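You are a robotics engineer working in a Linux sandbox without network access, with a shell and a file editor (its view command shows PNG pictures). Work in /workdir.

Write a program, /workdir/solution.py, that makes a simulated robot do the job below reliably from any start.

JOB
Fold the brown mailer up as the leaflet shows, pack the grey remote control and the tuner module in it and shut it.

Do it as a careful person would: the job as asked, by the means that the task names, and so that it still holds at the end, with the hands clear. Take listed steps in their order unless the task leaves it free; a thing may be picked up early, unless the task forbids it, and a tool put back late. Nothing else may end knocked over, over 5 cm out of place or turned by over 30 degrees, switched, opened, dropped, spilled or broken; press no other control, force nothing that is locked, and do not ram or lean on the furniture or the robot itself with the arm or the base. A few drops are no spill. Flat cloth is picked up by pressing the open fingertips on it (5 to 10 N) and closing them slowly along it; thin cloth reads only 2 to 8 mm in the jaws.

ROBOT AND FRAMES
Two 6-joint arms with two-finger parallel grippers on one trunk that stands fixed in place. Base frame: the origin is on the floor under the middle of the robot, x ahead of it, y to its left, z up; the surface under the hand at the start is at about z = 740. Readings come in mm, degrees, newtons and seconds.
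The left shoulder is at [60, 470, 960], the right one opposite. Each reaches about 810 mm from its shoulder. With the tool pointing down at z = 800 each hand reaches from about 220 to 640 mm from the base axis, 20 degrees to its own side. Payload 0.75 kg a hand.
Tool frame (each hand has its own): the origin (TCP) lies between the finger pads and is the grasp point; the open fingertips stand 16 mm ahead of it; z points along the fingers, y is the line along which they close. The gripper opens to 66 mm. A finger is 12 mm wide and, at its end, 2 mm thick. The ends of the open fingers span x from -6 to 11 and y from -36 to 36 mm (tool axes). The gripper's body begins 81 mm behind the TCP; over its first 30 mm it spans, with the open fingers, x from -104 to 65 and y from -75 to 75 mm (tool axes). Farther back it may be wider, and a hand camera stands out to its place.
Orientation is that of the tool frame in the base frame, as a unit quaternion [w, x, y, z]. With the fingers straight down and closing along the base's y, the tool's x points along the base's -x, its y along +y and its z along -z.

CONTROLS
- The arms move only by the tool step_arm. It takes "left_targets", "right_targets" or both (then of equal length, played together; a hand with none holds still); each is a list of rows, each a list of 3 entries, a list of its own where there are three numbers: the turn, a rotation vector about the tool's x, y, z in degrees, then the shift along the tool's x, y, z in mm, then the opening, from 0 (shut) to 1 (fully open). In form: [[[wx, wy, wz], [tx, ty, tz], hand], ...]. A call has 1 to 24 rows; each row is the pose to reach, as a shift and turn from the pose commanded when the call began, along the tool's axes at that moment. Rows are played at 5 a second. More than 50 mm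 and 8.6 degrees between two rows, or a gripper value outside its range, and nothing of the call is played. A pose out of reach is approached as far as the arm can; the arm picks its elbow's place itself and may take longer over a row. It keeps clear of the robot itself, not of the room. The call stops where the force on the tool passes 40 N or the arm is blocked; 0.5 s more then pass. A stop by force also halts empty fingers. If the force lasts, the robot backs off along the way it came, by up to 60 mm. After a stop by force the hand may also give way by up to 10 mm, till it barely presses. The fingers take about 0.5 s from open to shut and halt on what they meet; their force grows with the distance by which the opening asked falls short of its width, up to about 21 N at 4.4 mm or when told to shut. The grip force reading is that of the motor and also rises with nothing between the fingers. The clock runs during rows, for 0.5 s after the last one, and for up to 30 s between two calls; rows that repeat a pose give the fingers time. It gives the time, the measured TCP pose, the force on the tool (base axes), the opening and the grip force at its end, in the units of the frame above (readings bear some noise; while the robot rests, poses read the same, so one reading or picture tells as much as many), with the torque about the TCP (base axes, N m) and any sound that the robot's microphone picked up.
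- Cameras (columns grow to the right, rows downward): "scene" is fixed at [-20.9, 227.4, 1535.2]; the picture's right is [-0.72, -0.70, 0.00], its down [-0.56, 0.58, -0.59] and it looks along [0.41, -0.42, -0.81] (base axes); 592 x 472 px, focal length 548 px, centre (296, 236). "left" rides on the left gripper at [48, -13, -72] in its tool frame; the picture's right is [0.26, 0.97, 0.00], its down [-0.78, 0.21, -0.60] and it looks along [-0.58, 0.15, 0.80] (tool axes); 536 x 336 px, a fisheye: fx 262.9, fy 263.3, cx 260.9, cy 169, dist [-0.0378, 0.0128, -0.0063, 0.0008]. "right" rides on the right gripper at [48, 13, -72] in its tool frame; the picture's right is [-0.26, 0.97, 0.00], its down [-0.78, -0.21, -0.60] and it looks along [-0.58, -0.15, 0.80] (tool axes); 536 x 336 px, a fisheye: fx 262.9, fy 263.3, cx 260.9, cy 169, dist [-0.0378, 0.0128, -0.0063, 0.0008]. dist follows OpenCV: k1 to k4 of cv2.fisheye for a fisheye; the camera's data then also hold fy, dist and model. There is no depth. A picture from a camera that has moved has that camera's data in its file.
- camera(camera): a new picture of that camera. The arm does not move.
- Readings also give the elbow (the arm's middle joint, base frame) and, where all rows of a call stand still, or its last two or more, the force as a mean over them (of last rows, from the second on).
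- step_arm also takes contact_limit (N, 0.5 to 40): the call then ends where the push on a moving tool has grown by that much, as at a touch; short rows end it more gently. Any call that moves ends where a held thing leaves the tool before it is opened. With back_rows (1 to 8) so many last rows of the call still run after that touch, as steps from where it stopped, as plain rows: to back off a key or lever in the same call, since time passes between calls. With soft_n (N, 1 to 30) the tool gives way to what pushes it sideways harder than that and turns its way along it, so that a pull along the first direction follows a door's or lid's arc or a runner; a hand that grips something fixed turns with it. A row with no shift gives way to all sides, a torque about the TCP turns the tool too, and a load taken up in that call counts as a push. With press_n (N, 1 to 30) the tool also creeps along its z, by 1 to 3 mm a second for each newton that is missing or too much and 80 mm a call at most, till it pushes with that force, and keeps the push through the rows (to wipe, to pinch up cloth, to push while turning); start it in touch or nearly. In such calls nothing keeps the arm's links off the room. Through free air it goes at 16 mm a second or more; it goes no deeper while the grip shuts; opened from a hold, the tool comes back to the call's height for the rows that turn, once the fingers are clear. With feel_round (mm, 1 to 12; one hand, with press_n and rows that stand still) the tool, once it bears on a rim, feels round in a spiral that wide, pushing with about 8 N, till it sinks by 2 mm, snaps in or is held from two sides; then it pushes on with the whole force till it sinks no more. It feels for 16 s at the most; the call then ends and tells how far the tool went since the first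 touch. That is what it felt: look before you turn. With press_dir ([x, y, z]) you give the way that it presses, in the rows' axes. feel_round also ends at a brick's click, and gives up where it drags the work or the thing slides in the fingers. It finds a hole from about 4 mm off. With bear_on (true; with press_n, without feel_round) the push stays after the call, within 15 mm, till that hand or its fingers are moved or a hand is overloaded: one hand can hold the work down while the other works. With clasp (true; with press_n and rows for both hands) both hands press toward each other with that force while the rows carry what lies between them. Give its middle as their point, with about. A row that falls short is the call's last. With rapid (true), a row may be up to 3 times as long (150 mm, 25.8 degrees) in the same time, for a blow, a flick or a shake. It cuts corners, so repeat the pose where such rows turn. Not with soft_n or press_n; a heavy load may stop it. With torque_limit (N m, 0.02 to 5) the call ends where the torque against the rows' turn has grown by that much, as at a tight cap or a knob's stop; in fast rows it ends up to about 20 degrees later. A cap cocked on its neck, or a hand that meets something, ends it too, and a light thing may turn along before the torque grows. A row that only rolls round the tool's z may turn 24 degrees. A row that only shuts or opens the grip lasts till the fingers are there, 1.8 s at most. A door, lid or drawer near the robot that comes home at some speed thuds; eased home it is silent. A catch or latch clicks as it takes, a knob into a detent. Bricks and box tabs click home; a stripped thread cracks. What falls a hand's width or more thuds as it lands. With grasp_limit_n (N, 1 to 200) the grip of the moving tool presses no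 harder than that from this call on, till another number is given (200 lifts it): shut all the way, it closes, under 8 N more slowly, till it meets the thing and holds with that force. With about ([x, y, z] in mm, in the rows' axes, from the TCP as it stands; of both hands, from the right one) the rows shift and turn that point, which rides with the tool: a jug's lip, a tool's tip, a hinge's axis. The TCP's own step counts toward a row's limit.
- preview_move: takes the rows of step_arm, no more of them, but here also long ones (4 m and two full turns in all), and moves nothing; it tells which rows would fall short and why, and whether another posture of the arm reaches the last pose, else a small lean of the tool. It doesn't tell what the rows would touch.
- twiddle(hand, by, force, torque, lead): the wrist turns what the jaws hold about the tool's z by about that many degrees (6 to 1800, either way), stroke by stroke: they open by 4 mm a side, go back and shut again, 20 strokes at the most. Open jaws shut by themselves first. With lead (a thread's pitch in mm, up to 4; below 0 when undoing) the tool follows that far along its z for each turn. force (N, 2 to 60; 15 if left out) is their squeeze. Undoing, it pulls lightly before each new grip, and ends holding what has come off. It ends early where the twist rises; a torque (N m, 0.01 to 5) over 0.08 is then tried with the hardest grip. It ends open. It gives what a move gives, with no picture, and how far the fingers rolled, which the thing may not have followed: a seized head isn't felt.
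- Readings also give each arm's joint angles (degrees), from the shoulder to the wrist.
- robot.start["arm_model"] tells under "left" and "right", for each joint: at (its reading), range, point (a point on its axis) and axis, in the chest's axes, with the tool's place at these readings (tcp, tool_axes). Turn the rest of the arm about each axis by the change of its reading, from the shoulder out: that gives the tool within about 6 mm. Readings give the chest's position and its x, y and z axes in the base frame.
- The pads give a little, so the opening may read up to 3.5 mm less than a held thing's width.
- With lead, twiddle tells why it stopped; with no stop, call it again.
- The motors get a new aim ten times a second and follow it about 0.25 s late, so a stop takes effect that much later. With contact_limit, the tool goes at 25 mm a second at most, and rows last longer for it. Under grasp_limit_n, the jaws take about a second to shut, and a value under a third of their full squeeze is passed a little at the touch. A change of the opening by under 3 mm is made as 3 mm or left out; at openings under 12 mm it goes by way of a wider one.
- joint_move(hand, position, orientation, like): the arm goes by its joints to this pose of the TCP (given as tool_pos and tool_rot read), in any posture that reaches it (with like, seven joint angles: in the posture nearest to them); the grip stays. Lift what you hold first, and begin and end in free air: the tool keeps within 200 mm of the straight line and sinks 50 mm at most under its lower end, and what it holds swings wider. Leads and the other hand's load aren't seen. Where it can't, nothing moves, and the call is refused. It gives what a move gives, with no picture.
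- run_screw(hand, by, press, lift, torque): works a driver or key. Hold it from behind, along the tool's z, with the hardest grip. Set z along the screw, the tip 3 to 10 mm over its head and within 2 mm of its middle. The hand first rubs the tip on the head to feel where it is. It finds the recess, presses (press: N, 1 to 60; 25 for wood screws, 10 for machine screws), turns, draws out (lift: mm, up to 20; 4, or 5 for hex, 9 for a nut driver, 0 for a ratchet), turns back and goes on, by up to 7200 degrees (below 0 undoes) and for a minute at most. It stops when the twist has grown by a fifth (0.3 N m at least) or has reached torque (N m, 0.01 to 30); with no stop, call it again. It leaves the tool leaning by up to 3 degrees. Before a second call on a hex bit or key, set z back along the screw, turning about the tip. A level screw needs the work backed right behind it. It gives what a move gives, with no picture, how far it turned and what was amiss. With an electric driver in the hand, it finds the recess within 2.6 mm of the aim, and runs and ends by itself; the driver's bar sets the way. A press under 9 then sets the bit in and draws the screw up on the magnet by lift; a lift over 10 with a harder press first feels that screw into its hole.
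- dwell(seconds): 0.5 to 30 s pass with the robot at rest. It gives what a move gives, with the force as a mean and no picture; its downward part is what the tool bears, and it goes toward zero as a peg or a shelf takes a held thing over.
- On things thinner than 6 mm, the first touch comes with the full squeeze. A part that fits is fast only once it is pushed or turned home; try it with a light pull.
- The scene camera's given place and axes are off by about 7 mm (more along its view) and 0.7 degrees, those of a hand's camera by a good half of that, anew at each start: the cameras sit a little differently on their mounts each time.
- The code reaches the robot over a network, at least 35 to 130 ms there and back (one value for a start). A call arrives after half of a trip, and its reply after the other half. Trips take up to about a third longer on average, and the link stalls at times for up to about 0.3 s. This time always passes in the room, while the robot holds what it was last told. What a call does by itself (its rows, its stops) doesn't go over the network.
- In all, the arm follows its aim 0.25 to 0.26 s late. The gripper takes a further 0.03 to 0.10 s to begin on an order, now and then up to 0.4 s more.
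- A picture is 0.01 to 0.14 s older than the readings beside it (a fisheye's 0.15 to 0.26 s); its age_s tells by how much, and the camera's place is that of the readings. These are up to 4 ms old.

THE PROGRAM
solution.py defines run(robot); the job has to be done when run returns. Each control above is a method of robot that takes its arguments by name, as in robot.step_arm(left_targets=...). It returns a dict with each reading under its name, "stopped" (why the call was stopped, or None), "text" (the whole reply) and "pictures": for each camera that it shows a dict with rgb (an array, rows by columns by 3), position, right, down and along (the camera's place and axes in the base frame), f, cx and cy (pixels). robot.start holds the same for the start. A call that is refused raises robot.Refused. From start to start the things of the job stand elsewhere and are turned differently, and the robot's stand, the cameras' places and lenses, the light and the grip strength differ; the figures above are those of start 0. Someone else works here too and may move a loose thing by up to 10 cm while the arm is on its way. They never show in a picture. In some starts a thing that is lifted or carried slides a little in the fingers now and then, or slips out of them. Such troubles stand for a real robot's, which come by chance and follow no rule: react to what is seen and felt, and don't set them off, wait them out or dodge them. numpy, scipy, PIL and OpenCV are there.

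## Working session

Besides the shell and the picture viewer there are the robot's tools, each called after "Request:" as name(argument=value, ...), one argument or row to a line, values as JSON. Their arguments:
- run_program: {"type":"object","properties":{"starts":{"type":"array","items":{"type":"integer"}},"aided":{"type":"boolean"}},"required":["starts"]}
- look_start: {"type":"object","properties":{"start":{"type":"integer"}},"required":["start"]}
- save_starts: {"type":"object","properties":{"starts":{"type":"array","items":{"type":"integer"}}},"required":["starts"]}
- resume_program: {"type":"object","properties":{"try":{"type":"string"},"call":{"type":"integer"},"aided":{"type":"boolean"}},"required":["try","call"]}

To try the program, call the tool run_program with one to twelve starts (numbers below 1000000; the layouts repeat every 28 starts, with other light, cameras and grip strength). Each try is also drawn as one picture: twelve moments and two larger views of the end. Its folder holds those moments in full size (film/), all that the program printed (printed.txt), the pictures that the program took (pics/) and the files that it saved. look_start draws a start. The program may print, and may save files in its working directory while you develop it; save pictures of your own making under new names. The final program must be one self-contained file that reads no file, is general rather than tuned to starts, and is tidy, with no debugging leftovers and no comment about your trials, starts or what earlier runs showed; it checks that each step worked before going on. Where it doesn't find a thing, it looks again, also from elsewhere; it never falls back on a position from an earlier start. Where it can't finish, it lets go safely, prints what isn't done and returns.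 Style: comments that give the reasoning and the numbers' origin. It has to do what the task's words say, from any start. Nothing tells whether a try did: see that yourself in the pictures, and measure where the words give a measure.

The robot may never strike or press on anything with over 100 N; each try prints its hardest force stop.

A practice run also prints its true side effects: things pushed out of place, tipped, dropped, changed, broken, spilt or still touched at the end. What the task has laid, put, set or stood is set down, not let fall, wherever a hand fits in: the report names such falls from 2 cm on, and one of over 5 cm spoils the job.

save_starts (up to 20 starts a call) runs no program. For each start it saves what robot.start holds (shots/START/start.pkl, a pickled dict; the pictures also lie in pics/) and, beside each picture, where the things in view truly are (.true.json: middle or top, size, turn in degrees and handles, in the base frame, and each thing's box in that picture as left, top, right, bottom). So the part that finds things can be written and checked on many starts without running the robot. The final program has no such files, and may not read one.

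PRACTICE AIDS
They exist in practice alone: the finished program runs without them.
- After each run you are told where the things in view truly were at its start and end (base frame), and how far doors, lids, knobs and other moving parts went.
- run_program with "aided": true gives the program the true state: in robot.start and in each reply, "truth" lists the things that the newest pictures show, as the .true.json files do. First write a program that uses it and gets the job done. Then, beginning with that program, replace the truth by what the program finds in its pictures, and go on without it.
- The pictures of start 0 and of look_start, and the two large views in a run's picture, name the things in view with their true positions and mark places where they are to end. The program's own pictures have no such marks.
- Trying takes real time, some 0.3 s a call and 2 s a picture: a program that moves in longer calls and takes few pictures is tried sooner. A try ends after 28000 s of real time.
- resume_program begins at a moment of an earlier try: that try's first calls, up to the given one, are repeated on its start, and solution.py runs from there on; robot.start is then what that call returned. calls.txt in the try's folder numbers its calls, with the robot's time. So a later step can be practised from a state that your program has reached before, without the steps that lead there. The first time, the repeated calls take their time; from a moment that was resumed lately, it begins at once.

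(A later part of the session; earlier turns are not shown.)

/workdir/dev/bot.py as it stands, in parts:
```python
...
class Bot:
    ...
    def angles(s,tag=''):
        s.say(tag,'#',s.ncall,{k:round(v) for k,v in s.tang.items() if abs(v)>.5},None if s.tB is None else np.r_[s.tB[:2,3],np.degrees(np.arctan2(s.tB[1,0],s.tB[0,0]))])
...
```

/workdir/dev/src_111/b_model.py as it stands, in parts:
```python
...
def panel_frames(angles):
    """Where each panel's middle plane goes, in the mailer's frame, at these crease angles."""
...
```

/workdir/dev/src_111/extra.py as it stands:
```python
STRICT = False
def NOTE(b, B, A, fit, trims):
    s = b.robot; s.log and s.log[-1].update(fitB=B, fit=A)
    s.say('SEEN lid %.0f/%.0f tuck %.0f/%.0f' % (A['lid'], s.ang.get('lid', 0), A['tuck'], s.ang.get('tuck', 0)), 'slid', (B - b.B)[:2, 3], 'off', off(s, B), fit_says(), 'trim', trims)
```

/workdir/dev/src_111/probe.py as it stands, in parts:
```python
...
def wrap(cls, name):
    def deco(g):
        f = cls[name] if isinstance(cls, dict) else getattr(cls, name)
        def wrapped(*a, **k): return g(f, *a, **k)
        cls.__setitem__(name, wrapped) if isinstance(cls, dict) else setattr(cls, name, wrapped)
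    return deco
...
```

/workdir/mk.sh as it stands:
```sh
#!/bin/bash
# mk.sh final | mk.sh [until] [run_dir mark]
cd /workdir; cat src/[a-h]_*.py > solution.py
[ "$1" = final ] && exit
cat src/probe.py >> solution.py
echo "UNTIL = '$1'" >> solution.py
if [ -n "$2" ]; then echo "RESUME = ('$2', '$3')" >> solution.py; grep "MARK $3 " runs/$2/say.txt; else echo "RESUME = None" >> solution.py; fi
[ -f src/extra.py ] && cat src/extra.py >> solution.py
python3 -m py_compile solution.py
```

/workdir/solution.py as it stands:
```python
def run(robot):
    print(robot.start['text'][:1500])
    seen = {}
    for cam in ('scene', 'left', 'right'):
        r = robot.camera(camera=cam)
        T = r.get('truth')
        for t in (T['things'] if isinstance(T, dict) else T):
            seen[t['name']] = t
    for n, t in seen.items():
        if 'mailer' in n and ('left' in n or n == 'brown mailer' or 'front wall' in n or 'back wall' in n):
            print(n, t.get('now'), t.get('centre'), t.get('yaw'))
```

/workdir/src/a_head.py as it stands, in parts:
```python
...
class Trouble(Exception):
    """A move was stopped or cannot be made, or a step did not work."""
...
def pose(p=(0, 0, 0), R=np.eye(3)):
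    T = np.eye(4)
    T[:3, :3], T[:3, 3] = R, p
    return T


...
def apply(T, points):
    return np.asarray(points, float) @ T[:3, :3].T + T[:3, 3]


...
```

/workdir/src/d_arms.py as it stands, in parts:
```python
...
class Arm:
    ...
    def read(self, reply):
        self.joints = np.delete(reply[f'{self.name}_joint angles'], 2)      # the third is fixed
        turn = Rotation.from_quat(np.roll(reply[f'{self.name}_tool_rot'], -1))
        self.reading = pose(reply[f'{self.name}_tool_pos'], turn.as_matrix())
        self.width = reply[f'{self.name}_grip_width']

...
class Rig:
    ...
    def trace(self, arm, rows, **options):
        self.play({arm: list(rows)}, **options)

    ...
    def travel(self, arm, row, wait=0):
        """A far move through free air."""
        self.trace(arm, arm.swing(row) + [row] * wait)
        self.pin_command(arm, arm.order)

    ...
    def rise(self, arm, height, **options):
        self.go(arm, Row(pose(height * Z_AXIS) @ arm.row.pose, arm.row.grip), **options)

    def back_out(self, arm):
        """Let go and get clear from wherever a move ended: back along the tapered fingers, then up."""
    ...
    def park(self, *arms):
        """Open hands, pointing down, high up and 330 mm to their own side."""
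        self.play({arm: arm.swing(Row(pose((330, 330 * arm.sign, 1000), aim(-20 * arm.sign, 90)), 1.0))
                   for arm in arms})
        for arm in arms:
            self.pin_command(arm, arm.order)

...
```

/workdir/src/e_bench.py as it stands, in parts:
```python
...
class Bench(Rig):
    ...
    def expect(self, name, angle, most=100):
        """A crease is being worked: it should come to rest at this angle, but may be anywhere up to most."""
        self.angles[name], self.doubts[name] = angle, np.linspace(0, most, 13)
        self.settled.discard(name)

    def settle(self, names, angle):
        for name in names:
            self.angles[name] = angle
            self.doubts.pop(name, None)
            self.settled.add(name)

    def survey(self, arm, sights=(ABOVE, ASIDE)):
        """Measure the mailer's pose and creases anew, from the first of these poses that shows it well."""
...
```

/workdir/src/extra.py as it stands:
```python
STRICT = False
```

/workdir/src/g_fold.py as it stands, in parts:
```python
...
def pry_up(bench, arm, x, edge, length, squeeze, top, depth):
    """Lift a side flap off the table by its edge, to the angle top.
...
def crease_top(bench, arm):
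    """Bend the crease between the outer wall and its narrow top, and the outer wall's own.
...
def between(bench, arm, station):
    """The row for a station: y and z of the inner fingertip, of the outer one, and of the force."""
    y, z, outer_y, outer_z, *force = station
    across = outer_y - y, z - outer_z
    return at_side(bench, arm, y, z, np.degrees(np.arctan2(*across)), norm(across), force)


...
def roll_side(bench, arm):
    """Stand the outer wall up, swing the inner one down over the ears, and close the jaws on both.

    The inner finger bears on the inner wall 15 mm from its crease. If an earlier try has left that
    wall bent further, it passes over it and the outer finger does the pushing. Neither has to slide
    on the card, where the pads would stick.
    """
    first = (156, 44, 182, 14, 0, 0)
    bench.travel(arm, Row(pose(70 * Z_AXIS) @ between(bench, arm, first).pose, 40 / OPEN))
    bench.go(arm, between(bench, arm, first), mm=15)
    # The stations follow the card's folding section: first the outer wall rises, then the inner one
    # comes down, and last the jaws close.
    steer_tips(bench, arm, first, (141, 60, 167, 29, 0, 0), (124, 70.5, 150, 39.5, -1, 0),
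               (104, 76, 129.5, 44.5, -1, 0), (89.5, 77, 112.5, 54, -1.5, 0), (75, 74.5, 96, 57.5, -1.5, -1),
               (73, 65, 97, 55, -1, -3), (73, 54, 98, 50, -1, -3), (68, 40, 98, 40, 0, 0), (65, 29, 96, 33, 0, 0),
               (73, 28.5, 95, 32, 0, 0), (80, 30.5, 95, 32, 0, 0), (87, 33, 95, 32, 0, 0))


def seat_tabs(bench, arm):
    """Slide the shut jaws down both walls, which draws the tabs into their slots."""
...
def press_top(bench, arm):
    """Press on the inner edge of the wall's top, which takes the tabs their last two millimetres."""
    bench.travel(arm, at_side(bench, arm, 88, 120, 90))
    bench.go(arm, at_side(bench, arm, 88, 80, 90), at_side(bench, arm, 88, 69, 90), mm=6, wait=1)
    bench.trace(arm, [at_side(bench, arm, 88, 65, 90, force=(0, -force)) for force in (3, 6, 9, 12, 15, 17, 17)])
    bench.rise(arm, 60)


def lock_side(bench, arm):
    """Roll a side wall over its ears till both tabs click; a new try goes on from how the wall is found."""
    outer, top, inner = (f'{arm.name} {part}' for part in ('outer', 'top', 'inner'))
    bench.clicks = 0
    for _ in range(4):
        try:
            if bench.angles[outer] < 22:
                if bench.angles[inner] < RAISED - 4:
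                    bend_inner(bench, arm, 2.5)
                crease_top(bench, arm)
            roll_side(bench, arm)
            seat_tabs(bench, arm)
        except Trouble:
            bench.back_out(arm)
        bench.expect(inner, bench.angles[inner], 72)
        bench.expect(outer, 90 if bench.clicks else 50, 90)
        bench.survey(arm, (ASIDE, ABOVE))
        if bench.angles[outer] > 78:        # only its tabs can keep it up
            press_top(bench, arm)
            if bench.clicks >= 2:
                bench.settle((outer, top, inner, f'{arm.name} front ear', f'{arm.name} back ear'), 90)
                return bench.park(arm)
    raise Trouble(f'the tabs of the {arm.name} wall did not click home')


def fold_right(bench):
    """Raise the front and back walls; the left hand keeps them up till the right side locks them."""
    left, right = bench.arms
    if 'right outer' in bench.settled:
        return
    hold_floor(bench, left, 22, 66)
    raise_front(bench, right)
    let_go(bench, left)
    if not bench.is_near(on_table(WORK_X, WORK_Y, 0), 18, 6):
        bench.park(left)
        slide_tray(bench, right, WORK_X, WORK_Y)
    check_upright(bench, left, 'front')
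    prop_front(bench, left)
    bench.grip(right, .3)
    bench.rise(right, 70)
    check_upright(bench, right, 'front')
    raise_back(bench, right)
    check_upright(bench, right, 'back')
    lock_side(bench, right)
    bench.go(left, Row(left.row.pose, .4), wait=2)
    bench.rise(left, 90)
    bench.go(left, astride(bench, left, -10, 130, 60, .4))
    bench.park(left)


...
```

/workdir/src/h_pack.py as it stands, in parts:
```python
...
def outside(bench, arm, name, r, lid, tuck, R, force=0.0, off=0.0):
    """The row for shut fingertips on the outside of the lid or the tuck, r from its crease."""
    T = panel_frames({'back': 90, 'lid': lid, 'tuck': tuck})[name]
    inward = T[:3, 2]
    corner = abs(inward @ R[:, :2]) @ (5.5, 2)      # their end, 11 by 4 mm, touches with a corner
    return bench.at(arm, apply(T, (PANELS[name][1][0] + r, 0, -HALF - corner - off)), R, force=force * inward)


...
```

```bash
cd /workdir && ./mk.sh final && cat rs.sh lt.sh; for d in runs/10[5-9]_* runs/11[01]_*; do [ -f $d/say.txt ] || continue; echo "$d: $(grep -E 'bend_inner|pry_up' $d/say.txt | grep -oE '[lr](top|inn|out)=-?[0-9]+' | tr '\n' ' ' | cut -c1-200)"; done
```

```text
#!/bin/bash
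# rs.sh N [grep pattern]: say.txt of the last N runs (headline lines only unless a pattern is given)
cd /workdir
for d in $(ls -d runs/* | tail -${1:-1}); do echo "== $d"; if [ -n "$2" ]; then grep -E "$2" $d/say.txt; else grep -vE '^#[0-9]+ \. ' $d/say.txt; fi | cut -c1-${W:-170}; done
#!/bin/bash
# compact lid trace of the last N runs
cd /workdir; for d in $(ls -d runs/* | tail -${1:-1}); do echo "== $d"; grep -E 'SEEN|TROUB|check_lid' $d/say.txt | grep -v '\. check' | sed -E 's/^#[0-9]+ //; s/ off .*trim/ trim/; s/ +/ /g' | cut -c1-110;  grep -E '\. tuck_in' $d/say.txt | tail -11 | head -7 | sed -E 's/ F \[[^]]*\] w [0-9.]* o [0-9]*//; s/^#[0-9]+ . tuck_in:[0-9]+//; s/ +/ /g'; done
runs/105_start48: 
runs/106_start48: 
runs/107_start48: 
runs/108_start33: lout=9 ltop=14 linn=49 lout=0 ltop=3 linn=22 rout=6 rtop=14 rinn=46 rout=0 rtop=1 rinn=20 
runs/108_start34: ltop=4 linn=82 ltop=1 linn=39 rout=2 rout=12 rtop=18 rinn=53 rout=0 rtop=6 rinn=24 
runs/108_start35: ltop=10 linn=65 lout=7 ltop=1 linn=32 lout=0 rinn=73 rinn=34 
runs/108_start37: linn=79 linn=37 rout=10 rtop=15 rinn=64 rout=0 rtop=3 rinn=30 
runs/108_start58: lout=10 ltop=16 linn=60 lout=0 ltop=3 linn=27 rtop=2 rinn=58 rinn=27 
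runs/108_start60: ltop=3 linn=54 ltop=1 linn=24 rout=2 rtop=5 rinn=46 rtop=0 rinn=19 
runs/109_start38: ltop=5 linn=49 ltop=1 linn=21 rtop=4 rinn=54 rtop=1 rinn=24 
runs/109_start39: linn=72 linn=34 rtop=3 rinn=55 rtop=0 rinn=25 lout=2 lout=0 
runs/109_start40: lout=8 ltop=13 linn=49 lout=0 ltop=1 linn=21 rinn=67 rinn=31 
runs/109_start41: 
runs/109_start42: ltop=2 linn=62 linn=30 rtop=3 rinn=55 rtop=1 rinn=24 
runs/109_start44: linn=60 linn=28 rinn=73 rinn=34 
runs/110_start38: lout=3 ltop=-3 linn=-4 lout=53 ltop=-14 linn=-46 lout=31 ltop=0 linn=-18 lout=22 rtop=4 rinn=51 rtop=0 rinn=22 lout=12 lout=6 lout=51 ltop=-12 linn=-46 lout=31 ltop=2 linn=-15 lout=22 lout=10 lout=6 l
runs/110_start41: ltop=2 linn=77 linn=36 rinn=66 rinn=32 
runs/110_start45: lout=8 ltop=13 linn=50 lout=0 ltop=1 linn=22 rout=11 rtop=15 rinn=48 rout=0 rtop=3 rinn=22 
runs/110_start47: ltop=2 linn=60 linn=27 rtop=5 rinn=50 rtop=1 rinn=22 
runs/110_start49: ltop=3 linn=59 ltop=1 linn=27 rout=4 rout=1 rtop=6 rinn=46 rtop=0 rinn=19 
runs/110_start50: ltop=4 linn=59 ltop=1 linn=28 rtop=4 rinn=50 rtop=1 rinn=23 
runs/111_start38: lout=2 lout=0 linn=70 rout=2 rinn=54 
runs/111_start43: lout=2 lout=16 ltop=26 linn=38 rout=2 rout=12 rtop=13 rinn=48 
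runs/111_start51: lout=2 lout=0 ltop=6 linn=44 rtop=0 rinn=-1 rout=3 rinn=1 rout=0 rtop=3 rinn=61 
runs/111_start53: lout=2 lout=0 ltop=5 linn=47 rout=2 rout=0 rtop=6 rinn=44 
runs/111_start54: lout=2 lout=0 linn=65 rout=2 rtop=1 rinn=71 lout=2 
runs/111_start55: lout=3 lout=0 ltop=4 linn=79 rout=3 rout=12 rtop=16 rinn=58 
```

```bash
cd /workdir && grep -E 'crease_top|roll_side|steer|seat_tabs|lock_side' runs/111_start51/say.txt | cut -c1-170
```

```text
#304 . crease_top:16 r [-34.5 224.7  59.3] e [0 2 0] F [ 1 -1  3] w 44.0 o 22 
#305 . crease_top:17 r [-34.6 211.6  20.2] e [-1  0 -1] F [-3  2  4] w 44.0 o 21 
#306 . crease_top:18 r [-33.  140.   19.6] e [ 1  3 -1] F [-4  4  3] w 44.0 o 22 rout=4 rtop=3 rinn=34
#307 . crease_top:19 r [-34.8 141.3  35.4] e [-1  1 -1] F [ 1 -1  1] w 6.7 o 22 lout=4 rfear=83 rout=27 rinn=21
#308 . crease_top:21 r [-35.8 141.9  34.6] e [-2  0  0] F [ 0 -2  4] w 4.8 o 18 rtop=9 rinn=19
#309 . crease_top:24 r [-33.3 154.1  12. ] e [1 0 3] F [-5  5  3] w 2.2 o 20 lout=1 rfear=81 rout=9 rtop=87 rinn=14
#311 . crease_top:26 r [-33.3 135.3  48.3] e [ 1  3 -1] F [ 6 -7 -4] w 2.2 o 23 rfear=85 rbear=84 rout=47 rtop=50 rinn=5 B[391 -15   4]
#312 . crease_top:28 r [-33.3 135.3  48.5] e [ 1  3 -1] F [ 6 -6 -4] w 30.3 o 22 rbear=82 rout=38 rtop=45 rinn=17
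#313 . crease_top:29 r [-34.  117.8 135.6] e [ 0  1 -1] F [ 1 -1 -4] w 30.3 o 23 front=89
#314 . roll_side:8 r [-23.2 169.8  98. ] e [-1  1 -1] F [ 6 -2 -5] w 40.3 o 23 
#315 . roll_side:9 r [-20.6 170.3  29.8] e [1 1 1] F [-4  1  3] w 40.3 o 22 
#320 . steer_tips:1 r [-19.6  89.7  34.9] e [ 2 -1  2] F [ 3 -4  1] w 9.6 o 22 rfear=90 rbear=90 rout=90 rtop=68 rinn=112
#321 . seat_tabs:5 r [-20.8  90.3  34.3] e [1 0 2] F [-4  6  4] w 8.1 o 22 rtop=76 rinn=104
#322 . seat_tabs:6 r [-22.9  90.6  14.8] e [-1  0 -3] F [ 3 -2 13] w 9.2 o 22 rtop=81 rinn=99
#323 . seat_tabs:7 r [-25.7  93.5   9.8] e [-2  3 -8] F [ 5 -6 -5] w 25.9 o 23 
#324 . seat_tabs:8 r [-23.5  90.9  76.6] e [ 0  0 -1] F [ 1 -1 -5] w 25.9 o 23 
#325 . lock_side:16 r [-39.4 149.1 188.8] e [ 1 -1 -1] F [ 7 -6 -2] w 65.9 o 23 
#326 SURVEY lock_side:16 r True n285 s0.90 e0.30 B [390. -16.   4.] off [-0.9 -0.6 -0.1] rfear=84/90 rbear=83/90 rout=89/90 rtop=47/81 rinn=24/98
#331 . lock_side:21 r [-82.8 309.  244.2] e [ 0 -1  1] F [ 5 -4  1] w 65.9 o 23 
#350 . crease_top:16 l [-33.  222.6  56.1] e [ 1 -1 -3] F [ 2 -1  3] w 44.0 o 20  B[376  -7  -2]
#351 . crease_top:17 l [-34.5 211.   19. ] e [ 0  0 -2] F [-4  4  4] w 44.0 o 19 
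#352 . crease_top:18 l [-32.6 140.2  18.9] e [ 1  3 -1] F [-4  5  3] w 44.0 o 19 lout=9 ltop=5 linn=29
#353 . crease_top:19 l [-34.  140.9  34.6] e [ 0  1 -1] F [ 2 -2  2] w 6.7 o 20 lout=32 ltop=2 linn=20
#354 . crease_top:21 l [-34.3 138.4  36. ] e [ 0 -4  1] F [ 1 -4  3] w 3.3 o 18 lout=38 ltop=6 linn=12
#355 . crease_top:24 l [-33.6 155.9  11.1] e [0 2 2] F [-5  8  6] w 2.2 o 16 lout=8 ltop=91 linn=9
#357 . crease_top:26 l [-33.3 135.1  48.8] e [ 1  3 -1] F [ 5 -6 -2] w 2.2 o 18 lfear=85 lout=49 ltop=50 linn=4 lbear=84
#358 . crease_top:28 l [-33.3 135.3  48.8] e [ 1  3 -1] F [0 0 0] w 30.3 o 18 lfear=83 lout=39 ltop=47 linn=14 lbear=82
#359 . crease_top:29 l [-34.3 117.6 133.4] e [ 0  1 -3] F [ 0  0 -5] w 30.3 o 17 
#360 . roll_side:8 l [-21.1 170.   96. ] e [ 1  1 -3] F [ 6 -2 -5] w 40.3 o 17 
#361 . roll_side:9 l [-22.  171.9  28.9] e [0 3 0] F [-4  2  5] w 40.3 o 18 
#366 . steer_tips:1 l [-18.3  91.2  33.7] e [4 0 1] F [ 8 -8 -1] w 9.6 o 20 lfear=90 lout=90 ltop=73 linn=107 rtop=89 lbear=90 B[378  -7  -3]
#367 . seat_tabs:5 l [-19.2  91.5  33.2] e [3 1 1] F [-4  8  3] w 8.5 o 18 ltop=81 linn=100
#368 . seat_tabs:6 l [-20.3  91.8  17.2] e [ 2  1 -1] F [ 4 -3 14] w 9.2 o 20 
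#369 . seat_tabs:7 l [-22.9  93.   16.3] e [-2  1 -4] F [ 4 -6 -6] w 26.3 o 20 linn=98
#370 . seat_tabs:8 l [-20.9  93.5  78. ] e [ 0  2 -2] F [ 0  0 -5] w 26.3 o 21 
#371 . lock_side:16 l [-40.5 149.7 187.8] e [ 0  0 -2] F [ 5 -5 -1] w 65.9 o 20 lid=-2
#372 SURVEY lock_side:16 l True n227 s0.79 e0.23 B [376.  -8.  -2.] off [-2.1 -0.7 -0.2] lfear=84/90 lout=89/90 ltop=47/81 linn=18/98
#377 . lock_side:21 l [-62.5 335.8 241. ] e [-1  0 -2] F [ 7 -4  2] w 65.9 o 19 
```

```bash
cd /workdir && cp -r src dev/src_112 && python3 - <<'E'
p='src/g_fold.py'; s=open(p).read()
old='''    first = (156, 44, 182, 14, 0, 0)
    bench.travel(arm, Row(pose(70 * Z_AXIS) @ between(bench, arm, first).pose, 40 / OPEN))
    bench.go(arm, between(bench, arm, first), mm=15)
'''
new='''    def outside(y, z):
        return between(bench, arm, first + vec(y, z, y, z, 0, 0))

    # The inner wall may lean out by 30 degrees, so the fingers come down beside it and then point in.
    first = vec(156, 44, 182, 14, 0, 0)
    bench.travel(arm, outside(30, 80))
    bench.go(arm, outside(30, 24), outside(0, 0), mm=15)
'''
assert old in s
open(p,'w').write(s.replace(old,new))
E
cat > src/extra.py <<'E'
STRICT = False
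def bend_inner(bench, arm, depth):
    bench.expect(f'{arm.name} inner', 20, 45)
    pry_up(bench, arm, -3, 221, 60, 6, 46, depth)
    bench.rise(arm, 80)
def steer_tips(bench, arm, *stations):
    rows = [between(bench, arm, station) for a, b in zip(stations, stations[1:]) for station in np.linspace(a, b, 5)[1:]]
    for k in range(0, len(rows), 8): bench.trace(arm, rows[k:k + 8])
E
./mk.sh fold_left
```

```text
(no output)
```

Request:
run_program(
  starts=[102,43,104],
  aided=true,
)

```text
start 102: the program ran to its end; ended at 795 s after 373 calls; force stops 0; side effects: none; picture: runs/118_start102/film.png
truly, at the start (base frame, mm): brown mailer middle [395.0, -142.0, 741.0], turned -91.0 degrees; grey remote control middle [502.0, -474.0, 749.0], turned -30.0 degrees; brown mailer inside top [399.0, -142.0, 743.0], turned -91.0 degrees; tuner module middle [518.0, 158.0, 748.0], turned 179.0 degrees; brown mailer right inner wall middle [393.0, -333.0, 741.0], turned to 0.0 degrees (shut 90.0, open 0.0); brown mailer right wall top middle [393.0, -300.0, 741.0], turned to 0.0 degrees (shut 90.0, open 0.0); brown mailer right outer wall middle [394.0, -266.0, 741.0], turned to -0.0 degrees (shut 90.0, open 0.0); brown mailer right front ear middle [308.0, -256.0, 741.0], turned to -0.0 degrees (shut 90.0, open 0.0); brown mailer left front ear middle [311.0, -26.0, 741.0], turned to -0.0 degrees (shut 90.0, open 0.0); brown mailer right back ear middle [479.0, -258.0, 741.0], turned to 0.0 degrees (shut 90.0, open 0.0); brown mailer left wall top middle [398.0, 16.0, 741.0], turned to 0.0 degrees (shut 90.0, open 0.0); brown mailer left outer wall middle [397.0, -18.0, 741.0], turned to -0.0 degrees (shut 90.0, open 0.0); brown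 mailer left inner wall middle [398.0, 49.0, 741.0], turned to 0.0 degrees (shut 90.0, open 0.0); brown mailer front wall middle [309.0, -141.0, 741.0], turned to 0.0 degrees (shut 90.0, open 0.0); brown mailer right lid wing middle [567.0, -249.0, 741.0], turned to 0.0 degrees (shut 90.0, open 0.0); brown mailer left back ear middle [483.0, -28.0, 741.0], turned to 0.0 degrees (shut 90.0, open 0.0)
truly, at the end (base frame, mm): brown mailer middle [373.0, -17.0, 741.0], turned -90.0 degrees; grey remote control middle [502.0, -474.0, 749.0], turned -30.0 degrees; brown mailer inside top [377.0, -17.0, 743.0], turned -90.0 degrees; tuner module middle [549.0, 189.0, 748.0], turned 179.0 degrees; lens brush middle [375.0, 327.0, 789.0], turned -90.0 degrees; air blower middle [450.0, 327.0, 796.0], turned -90.0 degrees; brown mailer right lid wing middle [433.0, -121.0, 858.0], turned to 0.1 degrees (shut 90.0, open 0.0); swab tube middle [525.0, 327.0, 785.0], turned -90.0 degrees; brown mailer left lid wing middle [432.0, 88.0, 858.0], turned to 0.0 degrees (shut 90.0, open 0.0); brown mailer right wall top middle [374.0, -107.0, 802.0], turned to 91.5 degrees (shut 90.0, open 0.0); brown mailer right outer wall middle [374.0, -111.0, 772.0], turned to 89.5 degrees (shut 90.0, open 0.0); brown mailer right inner wall middle [374.0, -104.0, 772.0], turned to 87.9 degrees (shut 90.0, open 0.0); brown mailer left wall top middle [373.0, 73.0, 802.0], turned to 93.9 degrees (shut 90.0, open 0.0); brown mailer tuck flap middle [435.0, -17.0, 939.0], turned to 0.6 degrees (shut 90.0, open 0.0); brown mailer left outer wall middle [373.0, 76.0, 772.0], turned to 89.6 degrees (shut 90.0, open 0.0); brown mailer left inner wall middle [373.0, 69.0, 772.0], turned to 85.4 degrees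 (shut 90.0, open 0.0)
truly, parts that move: brown mailer right inner wall turns from 90 (shut) to 0 (open) degrees: 0 at the start, 0 to 110.9 on the way, 87.9 at the end; brown mailer right wall top turns from 90 (shut) to 0 (open) degrees: 0 at the start, 0 to 99.2 on the way, 91.5 at the end; brown mailer right outer wall turns from 90 (shut) to 0 (open) degrees: -0 at the start, -0.2 to 90.4 on the way, 89.5 at the end; brown mailer right front ear turns from 90 (shut) to 0 (open) degrees: -0 at the start, -0 to 162.2 on the way, 89.5 at the end; brown mailer left front ear turns from 90 (shut) to 0 (open) degrees: -0 at the start, -0 to 159.6 on the way, 89.5 at the end; brown mailer right back ear turns from 90 (shut) to 0 (open) degrees: 0 at the start, 0 to 158.6 on the way, 89.5 at the end; brown mailer left wall top turns from 90 (shut) to 0 (open) degrees: 0 at the start, -0.9 to 99.2 on the way, 93.9 at the end; brown mailer left outer wall turns from 90 (shut) to 0 (open) degrees: -0 at the start, -0 to 90.4 on the way, 89.6 at the end
ok

start 43: the program ran to its end; ended at 734 s after 334 calls; force stops 0; side effects: none; picture: runs/118_start43/film.png
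truly, at the start (base frame, mm): brown mailer middle [327.0, -54.0, 741.0], turned -61.0 degrees; grey remote control middle [447.0, -406.0, 749.0], turned -172.0 degrees; brown mailer inside top [330.0, -52.0, 743.0], turned -61.0 degrees; tuner module middle [463.0, 268.0, 748.0], turned -93.0 degrees; brown mailer right inner wall middle [419.0, -222.0, 741.0], turned to 0.0 degrees (shut 90.0, open 0.0); brown mailer right wall top middle [403.0, -193.0, 741.0], turned to 0.0 degrees (shut 90.0, open 0.0); brown mailer right front ear middle [307.0, -196.0, 741.0], turned to -0.0 degrees (shut 90.0, open 0.0); brown mailer right outer wall middle [386.0, -163.0, 741.0], turned to -0.0 degrees (shut 90.0, open 0.0); brown mailer right back ear middle [457.0, -114.0, 741.0], turned to 0.0 degrees (shut 90.0, open 0.0); brown mailer left outer wall middle [267.0, 55.0, 741.0], turned to -0.0 degrees (shut 90.0, open 0.0); brown mailer left wall top middle [251.0, 84.0, 741.0], turned to 0.0 degrees (shut 90.0, open 0.0); brown mailer left inner wall middle [235.0, 113.0, 741.0], turned to 0.0 degrees (shut 90.0, open 0.0); brown mailer left back ear middle [347.0, 88.0, 741.0], turned to 0.0 degrees (shut 90.0, open 0.0); brown mailer front wall middle [251.0, -96.0, 741.0], turned to 0.0 degrees (shut 90.0, open 0.0); brown mailer left front ear middle [196.0, 5.0, 741.0], turned to -0.0 degrees (shut 90.0, open 0.0); brown mailer back wall middle [403.0, -12.0, 741.0], turned to -0.0 degrees (shut 90.0, open 0.0)
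truly, at the end (base frame, mm): brown mailer middle [369.0, -11.0, 741.0], turned -88.0 degrees; grey remote control middle [447.0, -406.0, 749.0], turned -172.0 degrees; brown mailer inside top [373.0, -10.0, 743.0], turned -88.0 degrees; tuner module middle [463.0, 268.0, 748.0], turned -93.0 degrees; lens brush middle [325.0, 377.0, 789.0], turned -90.0 degrees; air blower middle [400.0, 377.0, 796.0], turned -90.0 degrees; swab tube middle [475.0, 377.0, 785.0], turned -90.0 degrees; brown mailer right lid wing middle [432.0, -113.0, 858.0], turned to 0.0 degrees (shut 90.0, open 0.0); brown mailer left lid wing middle [425.0, 96.0, 858.0], turned to 0.1 degrees (shut 90.0, open 0.0); brown mailer right wall top middle [372.0, -101.0, 802.0], turned to 91.9 degrees (shut 90.0, open 0.0); screen cleaner middle [550.0, 377.0, 792.0], turned -90.0 degrees; brown mailer left wall top middle [366.0, 80.0, 802.0], turned to 94.5 degrees (shut 90.0, open 0.0); brown mailer right outer wall middle [373.0, -104.0, 772.0], turned to 89.5 degrees (shut 90.0, open 0.0); brown mailer right inner wall middle [372.0, -97.0, 772.0], turned to 87.4 degrees (shut 90.0, open 0.0); brown mailer left outer wall middle [365.0, 83.0, 772.0], turned to 89.6 degrees (shut 90.0, open 0.0); brown mailer left inner wall middle [366.0, 76.0, 772.0], turned to 84.8 degrees (shut 90.0, open 0.0)
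truly, parts that move: brown mailer right inner wall turns from 90 (shut) to 0 (open) degrees: 0 at the start, 0 to 109.6 on the way, 87.4 at the end; brown mailer right wall top turns from 90 (shut) to 0 (open) degrees: 0 at the start, 0 to 99.1 on the way, 91.9 at the end; brown mailer right front ear turns from 90 (shut) to 0 (open) degrees: -0 at the start, -0 to 159.5 on the way, 89.5 at the end; brown mailer right outer wall turns from 90 (shut) to 0 (open) degrees: -0 at the start, -0.1 to 90.4 on the way, 89.5 at the end; brown mailer right back ear turns from 90 (shut) to 0 (open) degrees: 0 at the start, 0 to 158.6 on the way, 89.5 at the end; brown mailer left outer wall turns from 90 (shut) to 0 (open) degrees: -0 at the start, -0 to 90.4 on the way, 89.6 at the end; brown mailer left wall top turns from 90 (shut) to 0 (open) degrees: 0 at the start, 0 to 99 on the way, 94.5 at the end; brown mailer left inner wall turns from 90 (shut) to 0 (open) degrees: 0 at the start, 0 to 106.6 on the way, 84.8 at the end
ok

start 104: the program ran to its end; ended at 845 s after 409 calls; force stops 0; side effects: none; picture: runs/118_start104/film.png
truly, at the start (base frame, mm): brown mailer middle [378.0, -158.0, 741.0], turned -57.0 degrees; grey remote control middle [566.0, -400.0, 749.0], turned 11.0 degrees; brown mailer inside top [381.0, -156.0, 743.0], turned -57.0 degrees; tuner module middle [533.0, 161.0, 748.0], turned 36.0 degrees; brown mailer right inner wall middle [482.0, -318.0, 741.0], turned to 0.0 degrees (shut 90.0, open 0.0); brown mailer right wall top middle [464.0, -290.0, 741.0], turned to 0.0 degrees (shut 90.0, open 0.0); brown mailer right front ear middle [369.0, -301.0, 741.0], turned to -0.0 degrees (shut 90.0, open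 0.0); brown mailer right outer wall middle [445.0, -262.0, 741.0], turned to -0.0 degrees (shut 90.0, open 0.0); brown mailer right back ear middle [512.0, -208.0, 741.0], turned to 0.0 degrees (shut 90.0, open 0.0); brown mailer front wall middle [305.0, -205.0, 741.0], turned to 0.0 degrees (shut 90.0, open 0.0); brown mailer left inner wall middle [274.0, 2.0, 741.0], turned to 0.0 degrees (shut 90.0, open 0.0); brown mailer left wall top middle [292.0, -26.0, 741.0], turned to 0.0 degrees (shut 90.0, open 0.0); brown mailer left outer wall middle [310.0, -54.0, 741.0], turned to -0.0 degrees (shut 90.0, open 0.0); brown mailer left back ear middle [387.0, -15.0, 741.0], turned to 0.0 degrees (shut 90.0, open 0.0); brown mailer left front ear middle [243.0, -109.0, 741.0], turned to -0.0 degrees (shut 90.0, open 0.0); brown mailer back wall middle [451.0, -111.0, 741.0], turned to -0.0 degrees (shut 90.0, open 0.0)
truly, at the end (base frame, mm): brown mailer middle [378.0, -14.0, 741.0], turned -89.0 degrees; grey remote control middle [572.0, -427.0, 749.0], turned -4.0 degrees; brown mailer inside top [382.0, -14.0, 743.0], turned -89.0 degrees; tuner module middle [555.0, 202.0, 748.0], turned 6.0 degrees; lens brush middle [375.0, 327.0, 789.0], turned -90.0 degrees; air blower middle [450.0, 327.0, 796.0], turned -90.0 degrees; brown mailer right lid wing middle [437.0, -118.0, 858.0], turned to 0.2 degrees (shut 90.0, open 0.0); swab tube middle [525.0, 327.0, 785.0], turned -90.0 degrees; brown mailer left lid wing middle [435.0, 91.0, 858.0], turned to 0.0 degrees (shut 90.0, open 0.0); brown mailer right wall top middle [378.0, -104.0, 802.0], turned to 91.0 degrees (shut 90.0, open 0.0); brown mailer left wall top middle [377.0, 76.0, 802.0], turned to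 93.0 degrees (shut 90.0, open 0.0); brown mailer right outer wall middle [378.0, -108.0, 772.0], turned to 89.5 degrees (shut 90.0, open 0.0); brown mailer right inner wall middle [378.0, -101.0, 772.0], turned to 88.4 degrees (shut 90.0, open 0.0); brown mailer left outer wall middle [377.0, 79.0, 772.0], turned to 89.6 degrees (shut 90.0, open 0.0); brown mailer tuck flap middle [438.0, -14.0, 939.0], turned to 0.3 degrees (shut 90.0, open 0.0); brown mailer left inner wall middle [377.0, 72.0, 772.0], turned to 86.3 degrees (shut 90.0, open 0.0)
truly, parts that move: brown mailer right inner wall turns from 90 (shut) to 0 (open) degrees: 0 at the start, 0 to 110 on the way, 88.4 at the end; brown mailer right wall top turns from 90 (shut) to 0 (open) degrees: 0 at the start, -0.4 to 98.8 on the way, 91 at the end; brown mailer right front ear turns from 90 (shut) to 0 (open) degrees: -0 at the start, -0 to 160.3 on the way, 89.5 at the end; brown mailer right outer wall turns from 90 (shut) to 0 (open) degrees: -0 at the start, -0 to 90.4 on the way, 89.5 at the end; brown mailer right back ear turns from 90 (shut) to 0 (open) degrees: 0 at the start, 0 to 157.6 on the way, 89.5 at the end; brown mailer front wall turns from 90 (shut) to 0 (open) degrees: 0 at the start, 0 to 92 on the way, 89 at the end; brown mailer left inner wall turns from 90 (shut) to 0 (open) degrees: 0 at the start, 0 to 108.8 on the way, 86.3 at the end; brown mailer left wall top turns from 90 (shut) to 0 (open) degrees: 0 at the start, -1 to 98.8 on the way, 93 at the end
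ok
```

```bash
cd /workdir && for d in runs/118_*; do echo "== $d"; grep -E 'pry_up|bend_inner|brace|crease_top:2[4-9]|roll_side|steer_tips|seat_tabs:[56]|TROUB|STOP' $d/say.txt | grep -E '[lr](top|inn|out)=|TROUB|STOP' | sed -E 's/ \[[^]]*\] e \[[^]]*\] F \[[^]]*\] w [0-9.]* o [0-9]*//; s/[lr][fb]ear=[0-9-]* ?//g' | cut -c1-90 | tr '\n' ';' | sed 's/ \. / /g'; echo; done
```

```text
== runs/118_start102
#142 pry_up:30 l lout=2;#145 pry_up:33 l lout=0 ltop=15 linn=30;#146 brace:6 l ltop=-1 linn=12;#167 pry_up:30 l ltop=2 linn=18;#170 pry_up:33 l lout=23 ltop=11 linn=42;#171 brace:6 l lout=9 ltop=2 linn=24;#172 pry_up:36 l lout=6 linn=22;#213 pry_up:30 r rout=2;#216 pry_up:33 r rout=7 rtop=25 rinn=38;#217 brace:6 r rout=0 rtop=9 rinn=16;#297 crease_top:24 r rout=6 rtop=93 rinn=9;#299 crease_top:26 r rout=47 rtop=52 rinn=4;#300 crease_top:28 r rout=38 rtop=48 rinn=12;#304 steer_tips:2 r rout=60;#305 steer_tips:2 r rout=82 rtop=58 rinn=16;#306 steer_tips:2 r rout=90 rtop=83 rinn=22;#307 steer_tips:2 r rtop=99 rinn=39;#308 steer_tips:2 r rinn=60;#309 steer_tips:2 r rtop=69 rinn=111 back=86;#310 seat_tabs:5 r rtop=78 rinn=102;#311 seat_tabs:6 r rtop=81 rinn=99;#344 crease_top:24 l lout=8 ltop=90 linn=10;#346 crease_top:26 l lout=48 ltop=50 linn=5;#347 crease_top:28 l lout=38 ltop=47 linn=15;#351 steer_tips:2 l lout=58 linn=17;#352 steer_tips:2 l lout=75 ltop=58 linn=22;#353 steer_tips:2 l lout=90 ltop=74 linn=26;#354 steer_tips:2 l ltop=99 linn=35;#355 steer_tips:2 l linn=59;#356 steer_tips:2 l ltop=69 linn=109;#357 seat_tabs:5 l ltop=79 linn=101;#358 seat_tabs:6 l ltop=81 linn=99 back=88;
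== runs/118_start104
#159 pry_up:30 l lout=2;#162 pry_up:33 l lout=0 ltop=15 linn=28;#163 brace:6 l ltop=-1 linn=8;#172 pry_up:30 l ltop=2 linn=12;#175 pry_up:33 l lout=10 ltop=15 linn=55;#176 brace:6 l lout=0 ltop=3 linn=25;#218 pry_up:30 r rout=2;#221 pry_up:33 r rout=0 rtop=15 rinn=28 B[384 -12   1];#222 brace:6 r rtop=0 rinn=9;#231 pry_up:30 r rtop=2 rinn=13;#234 pry_up:33 r rout=9 rtop=15 rinn=57;#235 brace:6 r rout=0 rtop=3 rinn=27;#315 crease_top:24 r lout=1 rout=6 rtop=90 rinn=14;#317 crease_top:26 r rout=46 rtop=51 rinn=6 B[399 -18   7];#318 crease_top:28 r rout=38 rtop=46 rinn=18;#322 steer_tips:2 r rout=58 rinn=21;#323 steer_tips:2 r rout=76 rtop=57 rinn=27;#324 steer_tips:2 r rout=90 rtop=74 rinn=32;#325 steer_tips:2 r rtop=96 rinn=43;#326 steer_tips:2 r rtop=99 rinn=60;#327 steer_tips:2 r rtop=70 rinn=108;#329 seat_tabs:6 r rinn=110;#342 steer_tips:2 r rtop=55 rinn=65;#343 steer_tips:2 r rout=88 rtop=68 rinn=78;#344 steer_tips:2 r rout=90 rtop=75 rinn=88;#345 steer_tips:2 r rtop=70 rinn=110;#346 seat_tabs:5 r rtop=79 rinn=102 B[398 -20   6];#347 seat_tabs:6 r rtop=81 rinn=99;#380 crease_top:24 l lout=7 ltop=92;#382 crease_top:26 l lout=49 ltop=48 linn=7;#383 crease_top:28 l lout=38 linn=17;#387 steer_tips:2 l lout=56 linn=20;#388 steer_tips:2 l lout=75 ltop=56 linn=25;#389 steer_tips:2 l lout=90 ltop=70 linn=28;#390 steer_tips:2 l ltop=94 linn=40;#391 steer_tips:2 l ltop=99 linn=60;#392 steer_tips:2 l ltop=70 linn=106;#393 seat_tabs:5 l linn=109;#394 seat_tabs:6 l back=88 ltop=85 linn=95;
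== runs/118_start43
#121 pry_up:30 l lout=2;#124 pry_up:33 l lout=6 ltop=22 linn=38;#125 brace:6 l lout=0 ltop=6 linn=15;#167 pry_up:30 r rout=2;#170 pry_up:33 r rout=6 rtop=22 rinn=34;#171 brace:6 r rout=0 rtop=6 rinn=13;#258 crease_top:24 r lout=1 rout=6 rtop=90 rinn=12;#260 crease_top:26 r rout=46 rtop=52 rinn=5;#261 crease_top:28 r rout=37 rtop=47 rinn=10;#265 steer_tips:2 r rout=58;#266 steer_tips:2 r rout=82 rtop=58 rinn=14;#267 steer_tips:2 r rout=90 rtop=82 rinn=20;#268 steer_tips:2 r rtop=99 rinn=36;#269 steer_tips:2 r rinn=60;#270 steer_tips:2 r rtop=70 rinn=110;#271 seat_tabs:5 r rtop=80 rinn=100;#305 crease_top:24 l lout=8 ltop=91;#307 crease_top:26 l lout=49 ltop=49 linn=5;#308 crease_top:28 l lout=39 ltop=47 linn=11;#312 steer_tips:2 l lout=57 linn=14;#313 steer_tips:2 l lout=76 ltop=57 linn=17;#314 steer_tips:2 l lout=90 ltop=74 linn=20;#315 steer_tips:2 l ltop=99 linn=35;#316 steer_tips:2 l linn=60;#317 steer_tips:2 l ltop=70 linn=107;#318 seat_tabs:5 l ltop=75 linn=105;#319 seat_tabs:6 l ltop=82 linn=99;
```

```bash
cd /workdir && python3 - <<'E'
p='src/g_fold.py'; s=open(p).read()
old=s[s.index('def lock_side'):s.index('def fold_right')]
new='''def lock_side(bench, arm):
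    """Roll a side wall over its ears till both tabs click; a new try goes on from how the wall is found."""
    outer, top, inner = (f'{arm.name} {part}' for part in ('outer', 'top', 'inner'))
    bench.clicks = 0
    for _ in range(4):
        _, y, z = arm.mirror @ apply(panel_frames(bench.angles)[inner], (0, 221 * arm.sign, 0))
        try:
            if y > 185:     # the inner wall's edge is still too far out for roll_side to get behind it
                if z < 12:
                    bend_inner(bench, arm, 2.5)
                crease_top(bench, arm)
            roll_side(bench, arm)
            seat_tabs(bench, arm)
        except Trouble:
            bench.back_out(arm)
        # The creases on both sides of the top are too near each other to be told apart.
        bench.angles[inner] = 0.0
        bench.expect(top, 70, 144)
        bench.expect(outer, 90 if bench.clicks else 50, 90)
        bench.survey(arm, (ASIDE, ABOVE))
        if bench.angles[outer] > 78:        # only its tabs can keep it up
            press_top(bench, arm)
            if bench.clicks >= 2:
                bench.settle((outer, top, inner, f'{arm.name} front ear', f'{arm.name} back ear'), 90)
                return bench.park(arm)
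    raise Trouble(f'the tabs of the {arm.name} wall did not click home')


'''
open(p,'w').write(s.replace(old,new))
E
grep -n -A22 'def scan_crease' src/c_vision.py; grep -n -A25 'def fit_mailer' src/c_vision.py; sed -n '/the whole job/,$p' src/h_pack.py; grep MARK runs/118_start43/say.txt | cut -c1-60
```

```text
236:def scan_crease(view, B, angles, name, choices):
237-    """The best of these angles for a crease; a slight pull toward the expected one settles ties."""
238-    return float(max(choices, key=lambda a: overlap(view, B, {**angles, name: a}) - abs(a - angles.get(name, 0))))
239-
240-
241-def scan_place(view, B, angles):
242-    """The best pose for a mailer that may have been moved by 10 cm."""
243-    shifts = range(-112, 113, 16)
244-    return max((B @ planar((x, y, yaw)) for x in shifts for y in shifts for yaw in range(-20, 21, 10)),
245-               key=lambda T: overlap(view, T, angles))
246-
247-
248-def fit_mailer(view, B, angles, loose, reach=20):
249-    """Pose and crease angles of the mailer, starting from B and angles.
250-
251-    loose tells for each crease that may have turned by how many degrees.
252-    """
253-    names = list(loose)
254-
255-    def state(x):
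256-        return B @ planar(x), {**angles, **{n: angles.get(n, 0.0) + d for n, d in zip(names, x[3:])}}
257-
258-    def model(x):
248:def fit_mailer(view, B, angles, loose, reach=20):
249-    """Pose and crease angles of the mailer, starting from B and angles.
250-
251-    loose tells for each crease that may have turned by how many degrees.
252-    """
253-    names = list(loose)
254-
255-    def state(x):
256-        return B @ planar(x), {**angles, **{n: angles.get(n, 0.0) + d for n, d in zip(names, x[3:])}}
257-
258-    def model(x):
259-        T, turned = state(x)
260-        return mailer_faces(inv(view.camera) @ T, turned)
261-
262-    reaches = [r for r in (20, 14, 9, 6, 4, 3, 3) if r <= reach]
263-    fit = Fit(view, model, [10, 10, 4, *loose.values()], card_evidence(view), reaches)
264-    return *state(fit.x), fit
265-
266-
267-def find_block(views, size, allowed, level=0.0):
268-    """Score and rough pose of a colourless block that lies within the allowed cells of the plan."""
269-    evidence = Plan.mean(views, lambda view: view.seen - 2 * view.ground, level + size[2])
270-    # The band begins 8 mm out, because a side of the block shows beside its top.
271-    return Plan.search(evidence, block_faces(np.eye(4), size)[:1], range(0, 180, 6), (8, 20), allowed)
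272-
273-
# ----------------------------------------------------------------------------------- the whole job

# Each step begins and ends with the hands parked, and goes on from how it finds things.
STEPS = ((set_up, 'find the mailer'),
         (make_room, 'lay it within reach'),
         (prepare_left, 'crease the flaps on the left'),
         (prepare_right, 'crease the flaps on the right'),
         (tilt_back, 'lift the back wall'),
         (tilt_front, 'lift the front wall'),
         (fold_right, 'raise these walls and lock the right side over their ears'),
         (fold_left, 'lock the left side'),
         (pack_tuner, 'pack the tuner module'),
         (pack_remote, 'pack the remote control'),
         (crease_right, 'fold the tuck and the right wing'),
         (crease_left, 'fold the left wing'),
         (shut_lid, 'shut the lid'))


def retreat(bench):
    """Let go safely from wherever a step ended; a hand that holds the mailer down goes last."""
    for arm in sorted(bench.arms, key=lambda arm: arm not in bench.movers):
        for _ in range(3):
            with suppress(Trouble, bench.robot.Refused):
                if holds(arm):
                    put_back(bench, arm)
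                bench.back_out(arm)
                bench.park(arm)
                break


def take_stock(bench):
    """See how things stand after a step that went wrong."""
    for name in ('front', 'back'):
        if not bench.settled and bench.angles[name] > 45:
            bench.expect(name, 48)      # it was only held up, and has sprung back
    if bench.sightings:
        bench.survey(bench.right)
        bench.park(bench.right)
    for arm in bench.arms:
        if arm.load and not holds(arm):
            name, arm.load = arm.load, None
            try:
                locate_goods(bench, [name])
            except Trouble:
                del bench.goods[name]       # not on the table: the packing looks for it in the tray
            bench.park(*bench.arms)


def attempt(bench, step):
    """Try a step up to four times; returns why the last try failed, or None."""
    for tries in range(4):
        try:
            if tries:
                take_stock(bench)
            return step(bench)
        except (Trouble, bench.robot.Refused) as trouble:
            why = trouble
            retreat(bench)
        if any(map(holds, bench.arms)):
            break       # any further move would open the hand in mid-air
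    return why


def run(robot):
    bench = Bench(robot)
    for done, (step, _) in enumerate(STEPS):
        why = attempt(bench, step)
        if why:
            print(f'Gave up: {why}. Not done: {"; ".join(task for _, task in STEPS[done:])}.')
            return
    print('The mailer is folded, packed and shut.')
#26 MARK set_up t 44.8 real 20 
#87 MARK make_room t 165.7 real 77 
#133 MARK prepare_left t 272.7 real 125 
#179 MARK prepare_right t 378.8 real 171 
#196 MARK tilt_back t 415.4 real 186 
#220 MARK tilt_front t 465.6 real 205 
#286 MARK fold_right t 625.4 real 279 
#334 MARK fold_left t 734.4 real 329 
```

```bash
cd /workdir && cat > src/extra.py <<'E'
STRICT = False
def bend_inner(bench, arm, depth):
    bench.expect(f'{arm.name} inner', 20, 45)
    pry_up(bench, arm, -3, 221, 67, 6, 44, depth)
    bench.rise(arm, 80)
def steer_tips(bench, arm, *stations):
    rows = [between(bench, arm, station) for a, b in zip(stations, stations[1:]) for station in np.linspace(a, b, 5)[1:]]
    for k in range(0, len(rows), 12): bench.trace(arm, rows[k:k + 12])
SPOILT = set()
@wrap(globals(), 'roll_side')
def _roll(f, bench, arm):
    if arm.name == 'left' and arm.name not in SPOILT:
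        SPOILT.add(arm.name)
        first = vec(156, 44, 182, 14, 0, 0)
        bench.go(arm, between(bench, arm, first + (-40, 90, -40, 90, 0, 0)), between(bench, arm, first + (-40, 60, -40, 60, 0, 0)), between(bench, arm, first + (0, 25, 0, 25, 0, 0)), between(bench, arm, first + (15, 0, 15, 0, 0, 0)), mm=15)
        raise Trouble('spoilt')
    f(bench, arm)
E
./mk.sh fold_left
```

```text
(no output)
```

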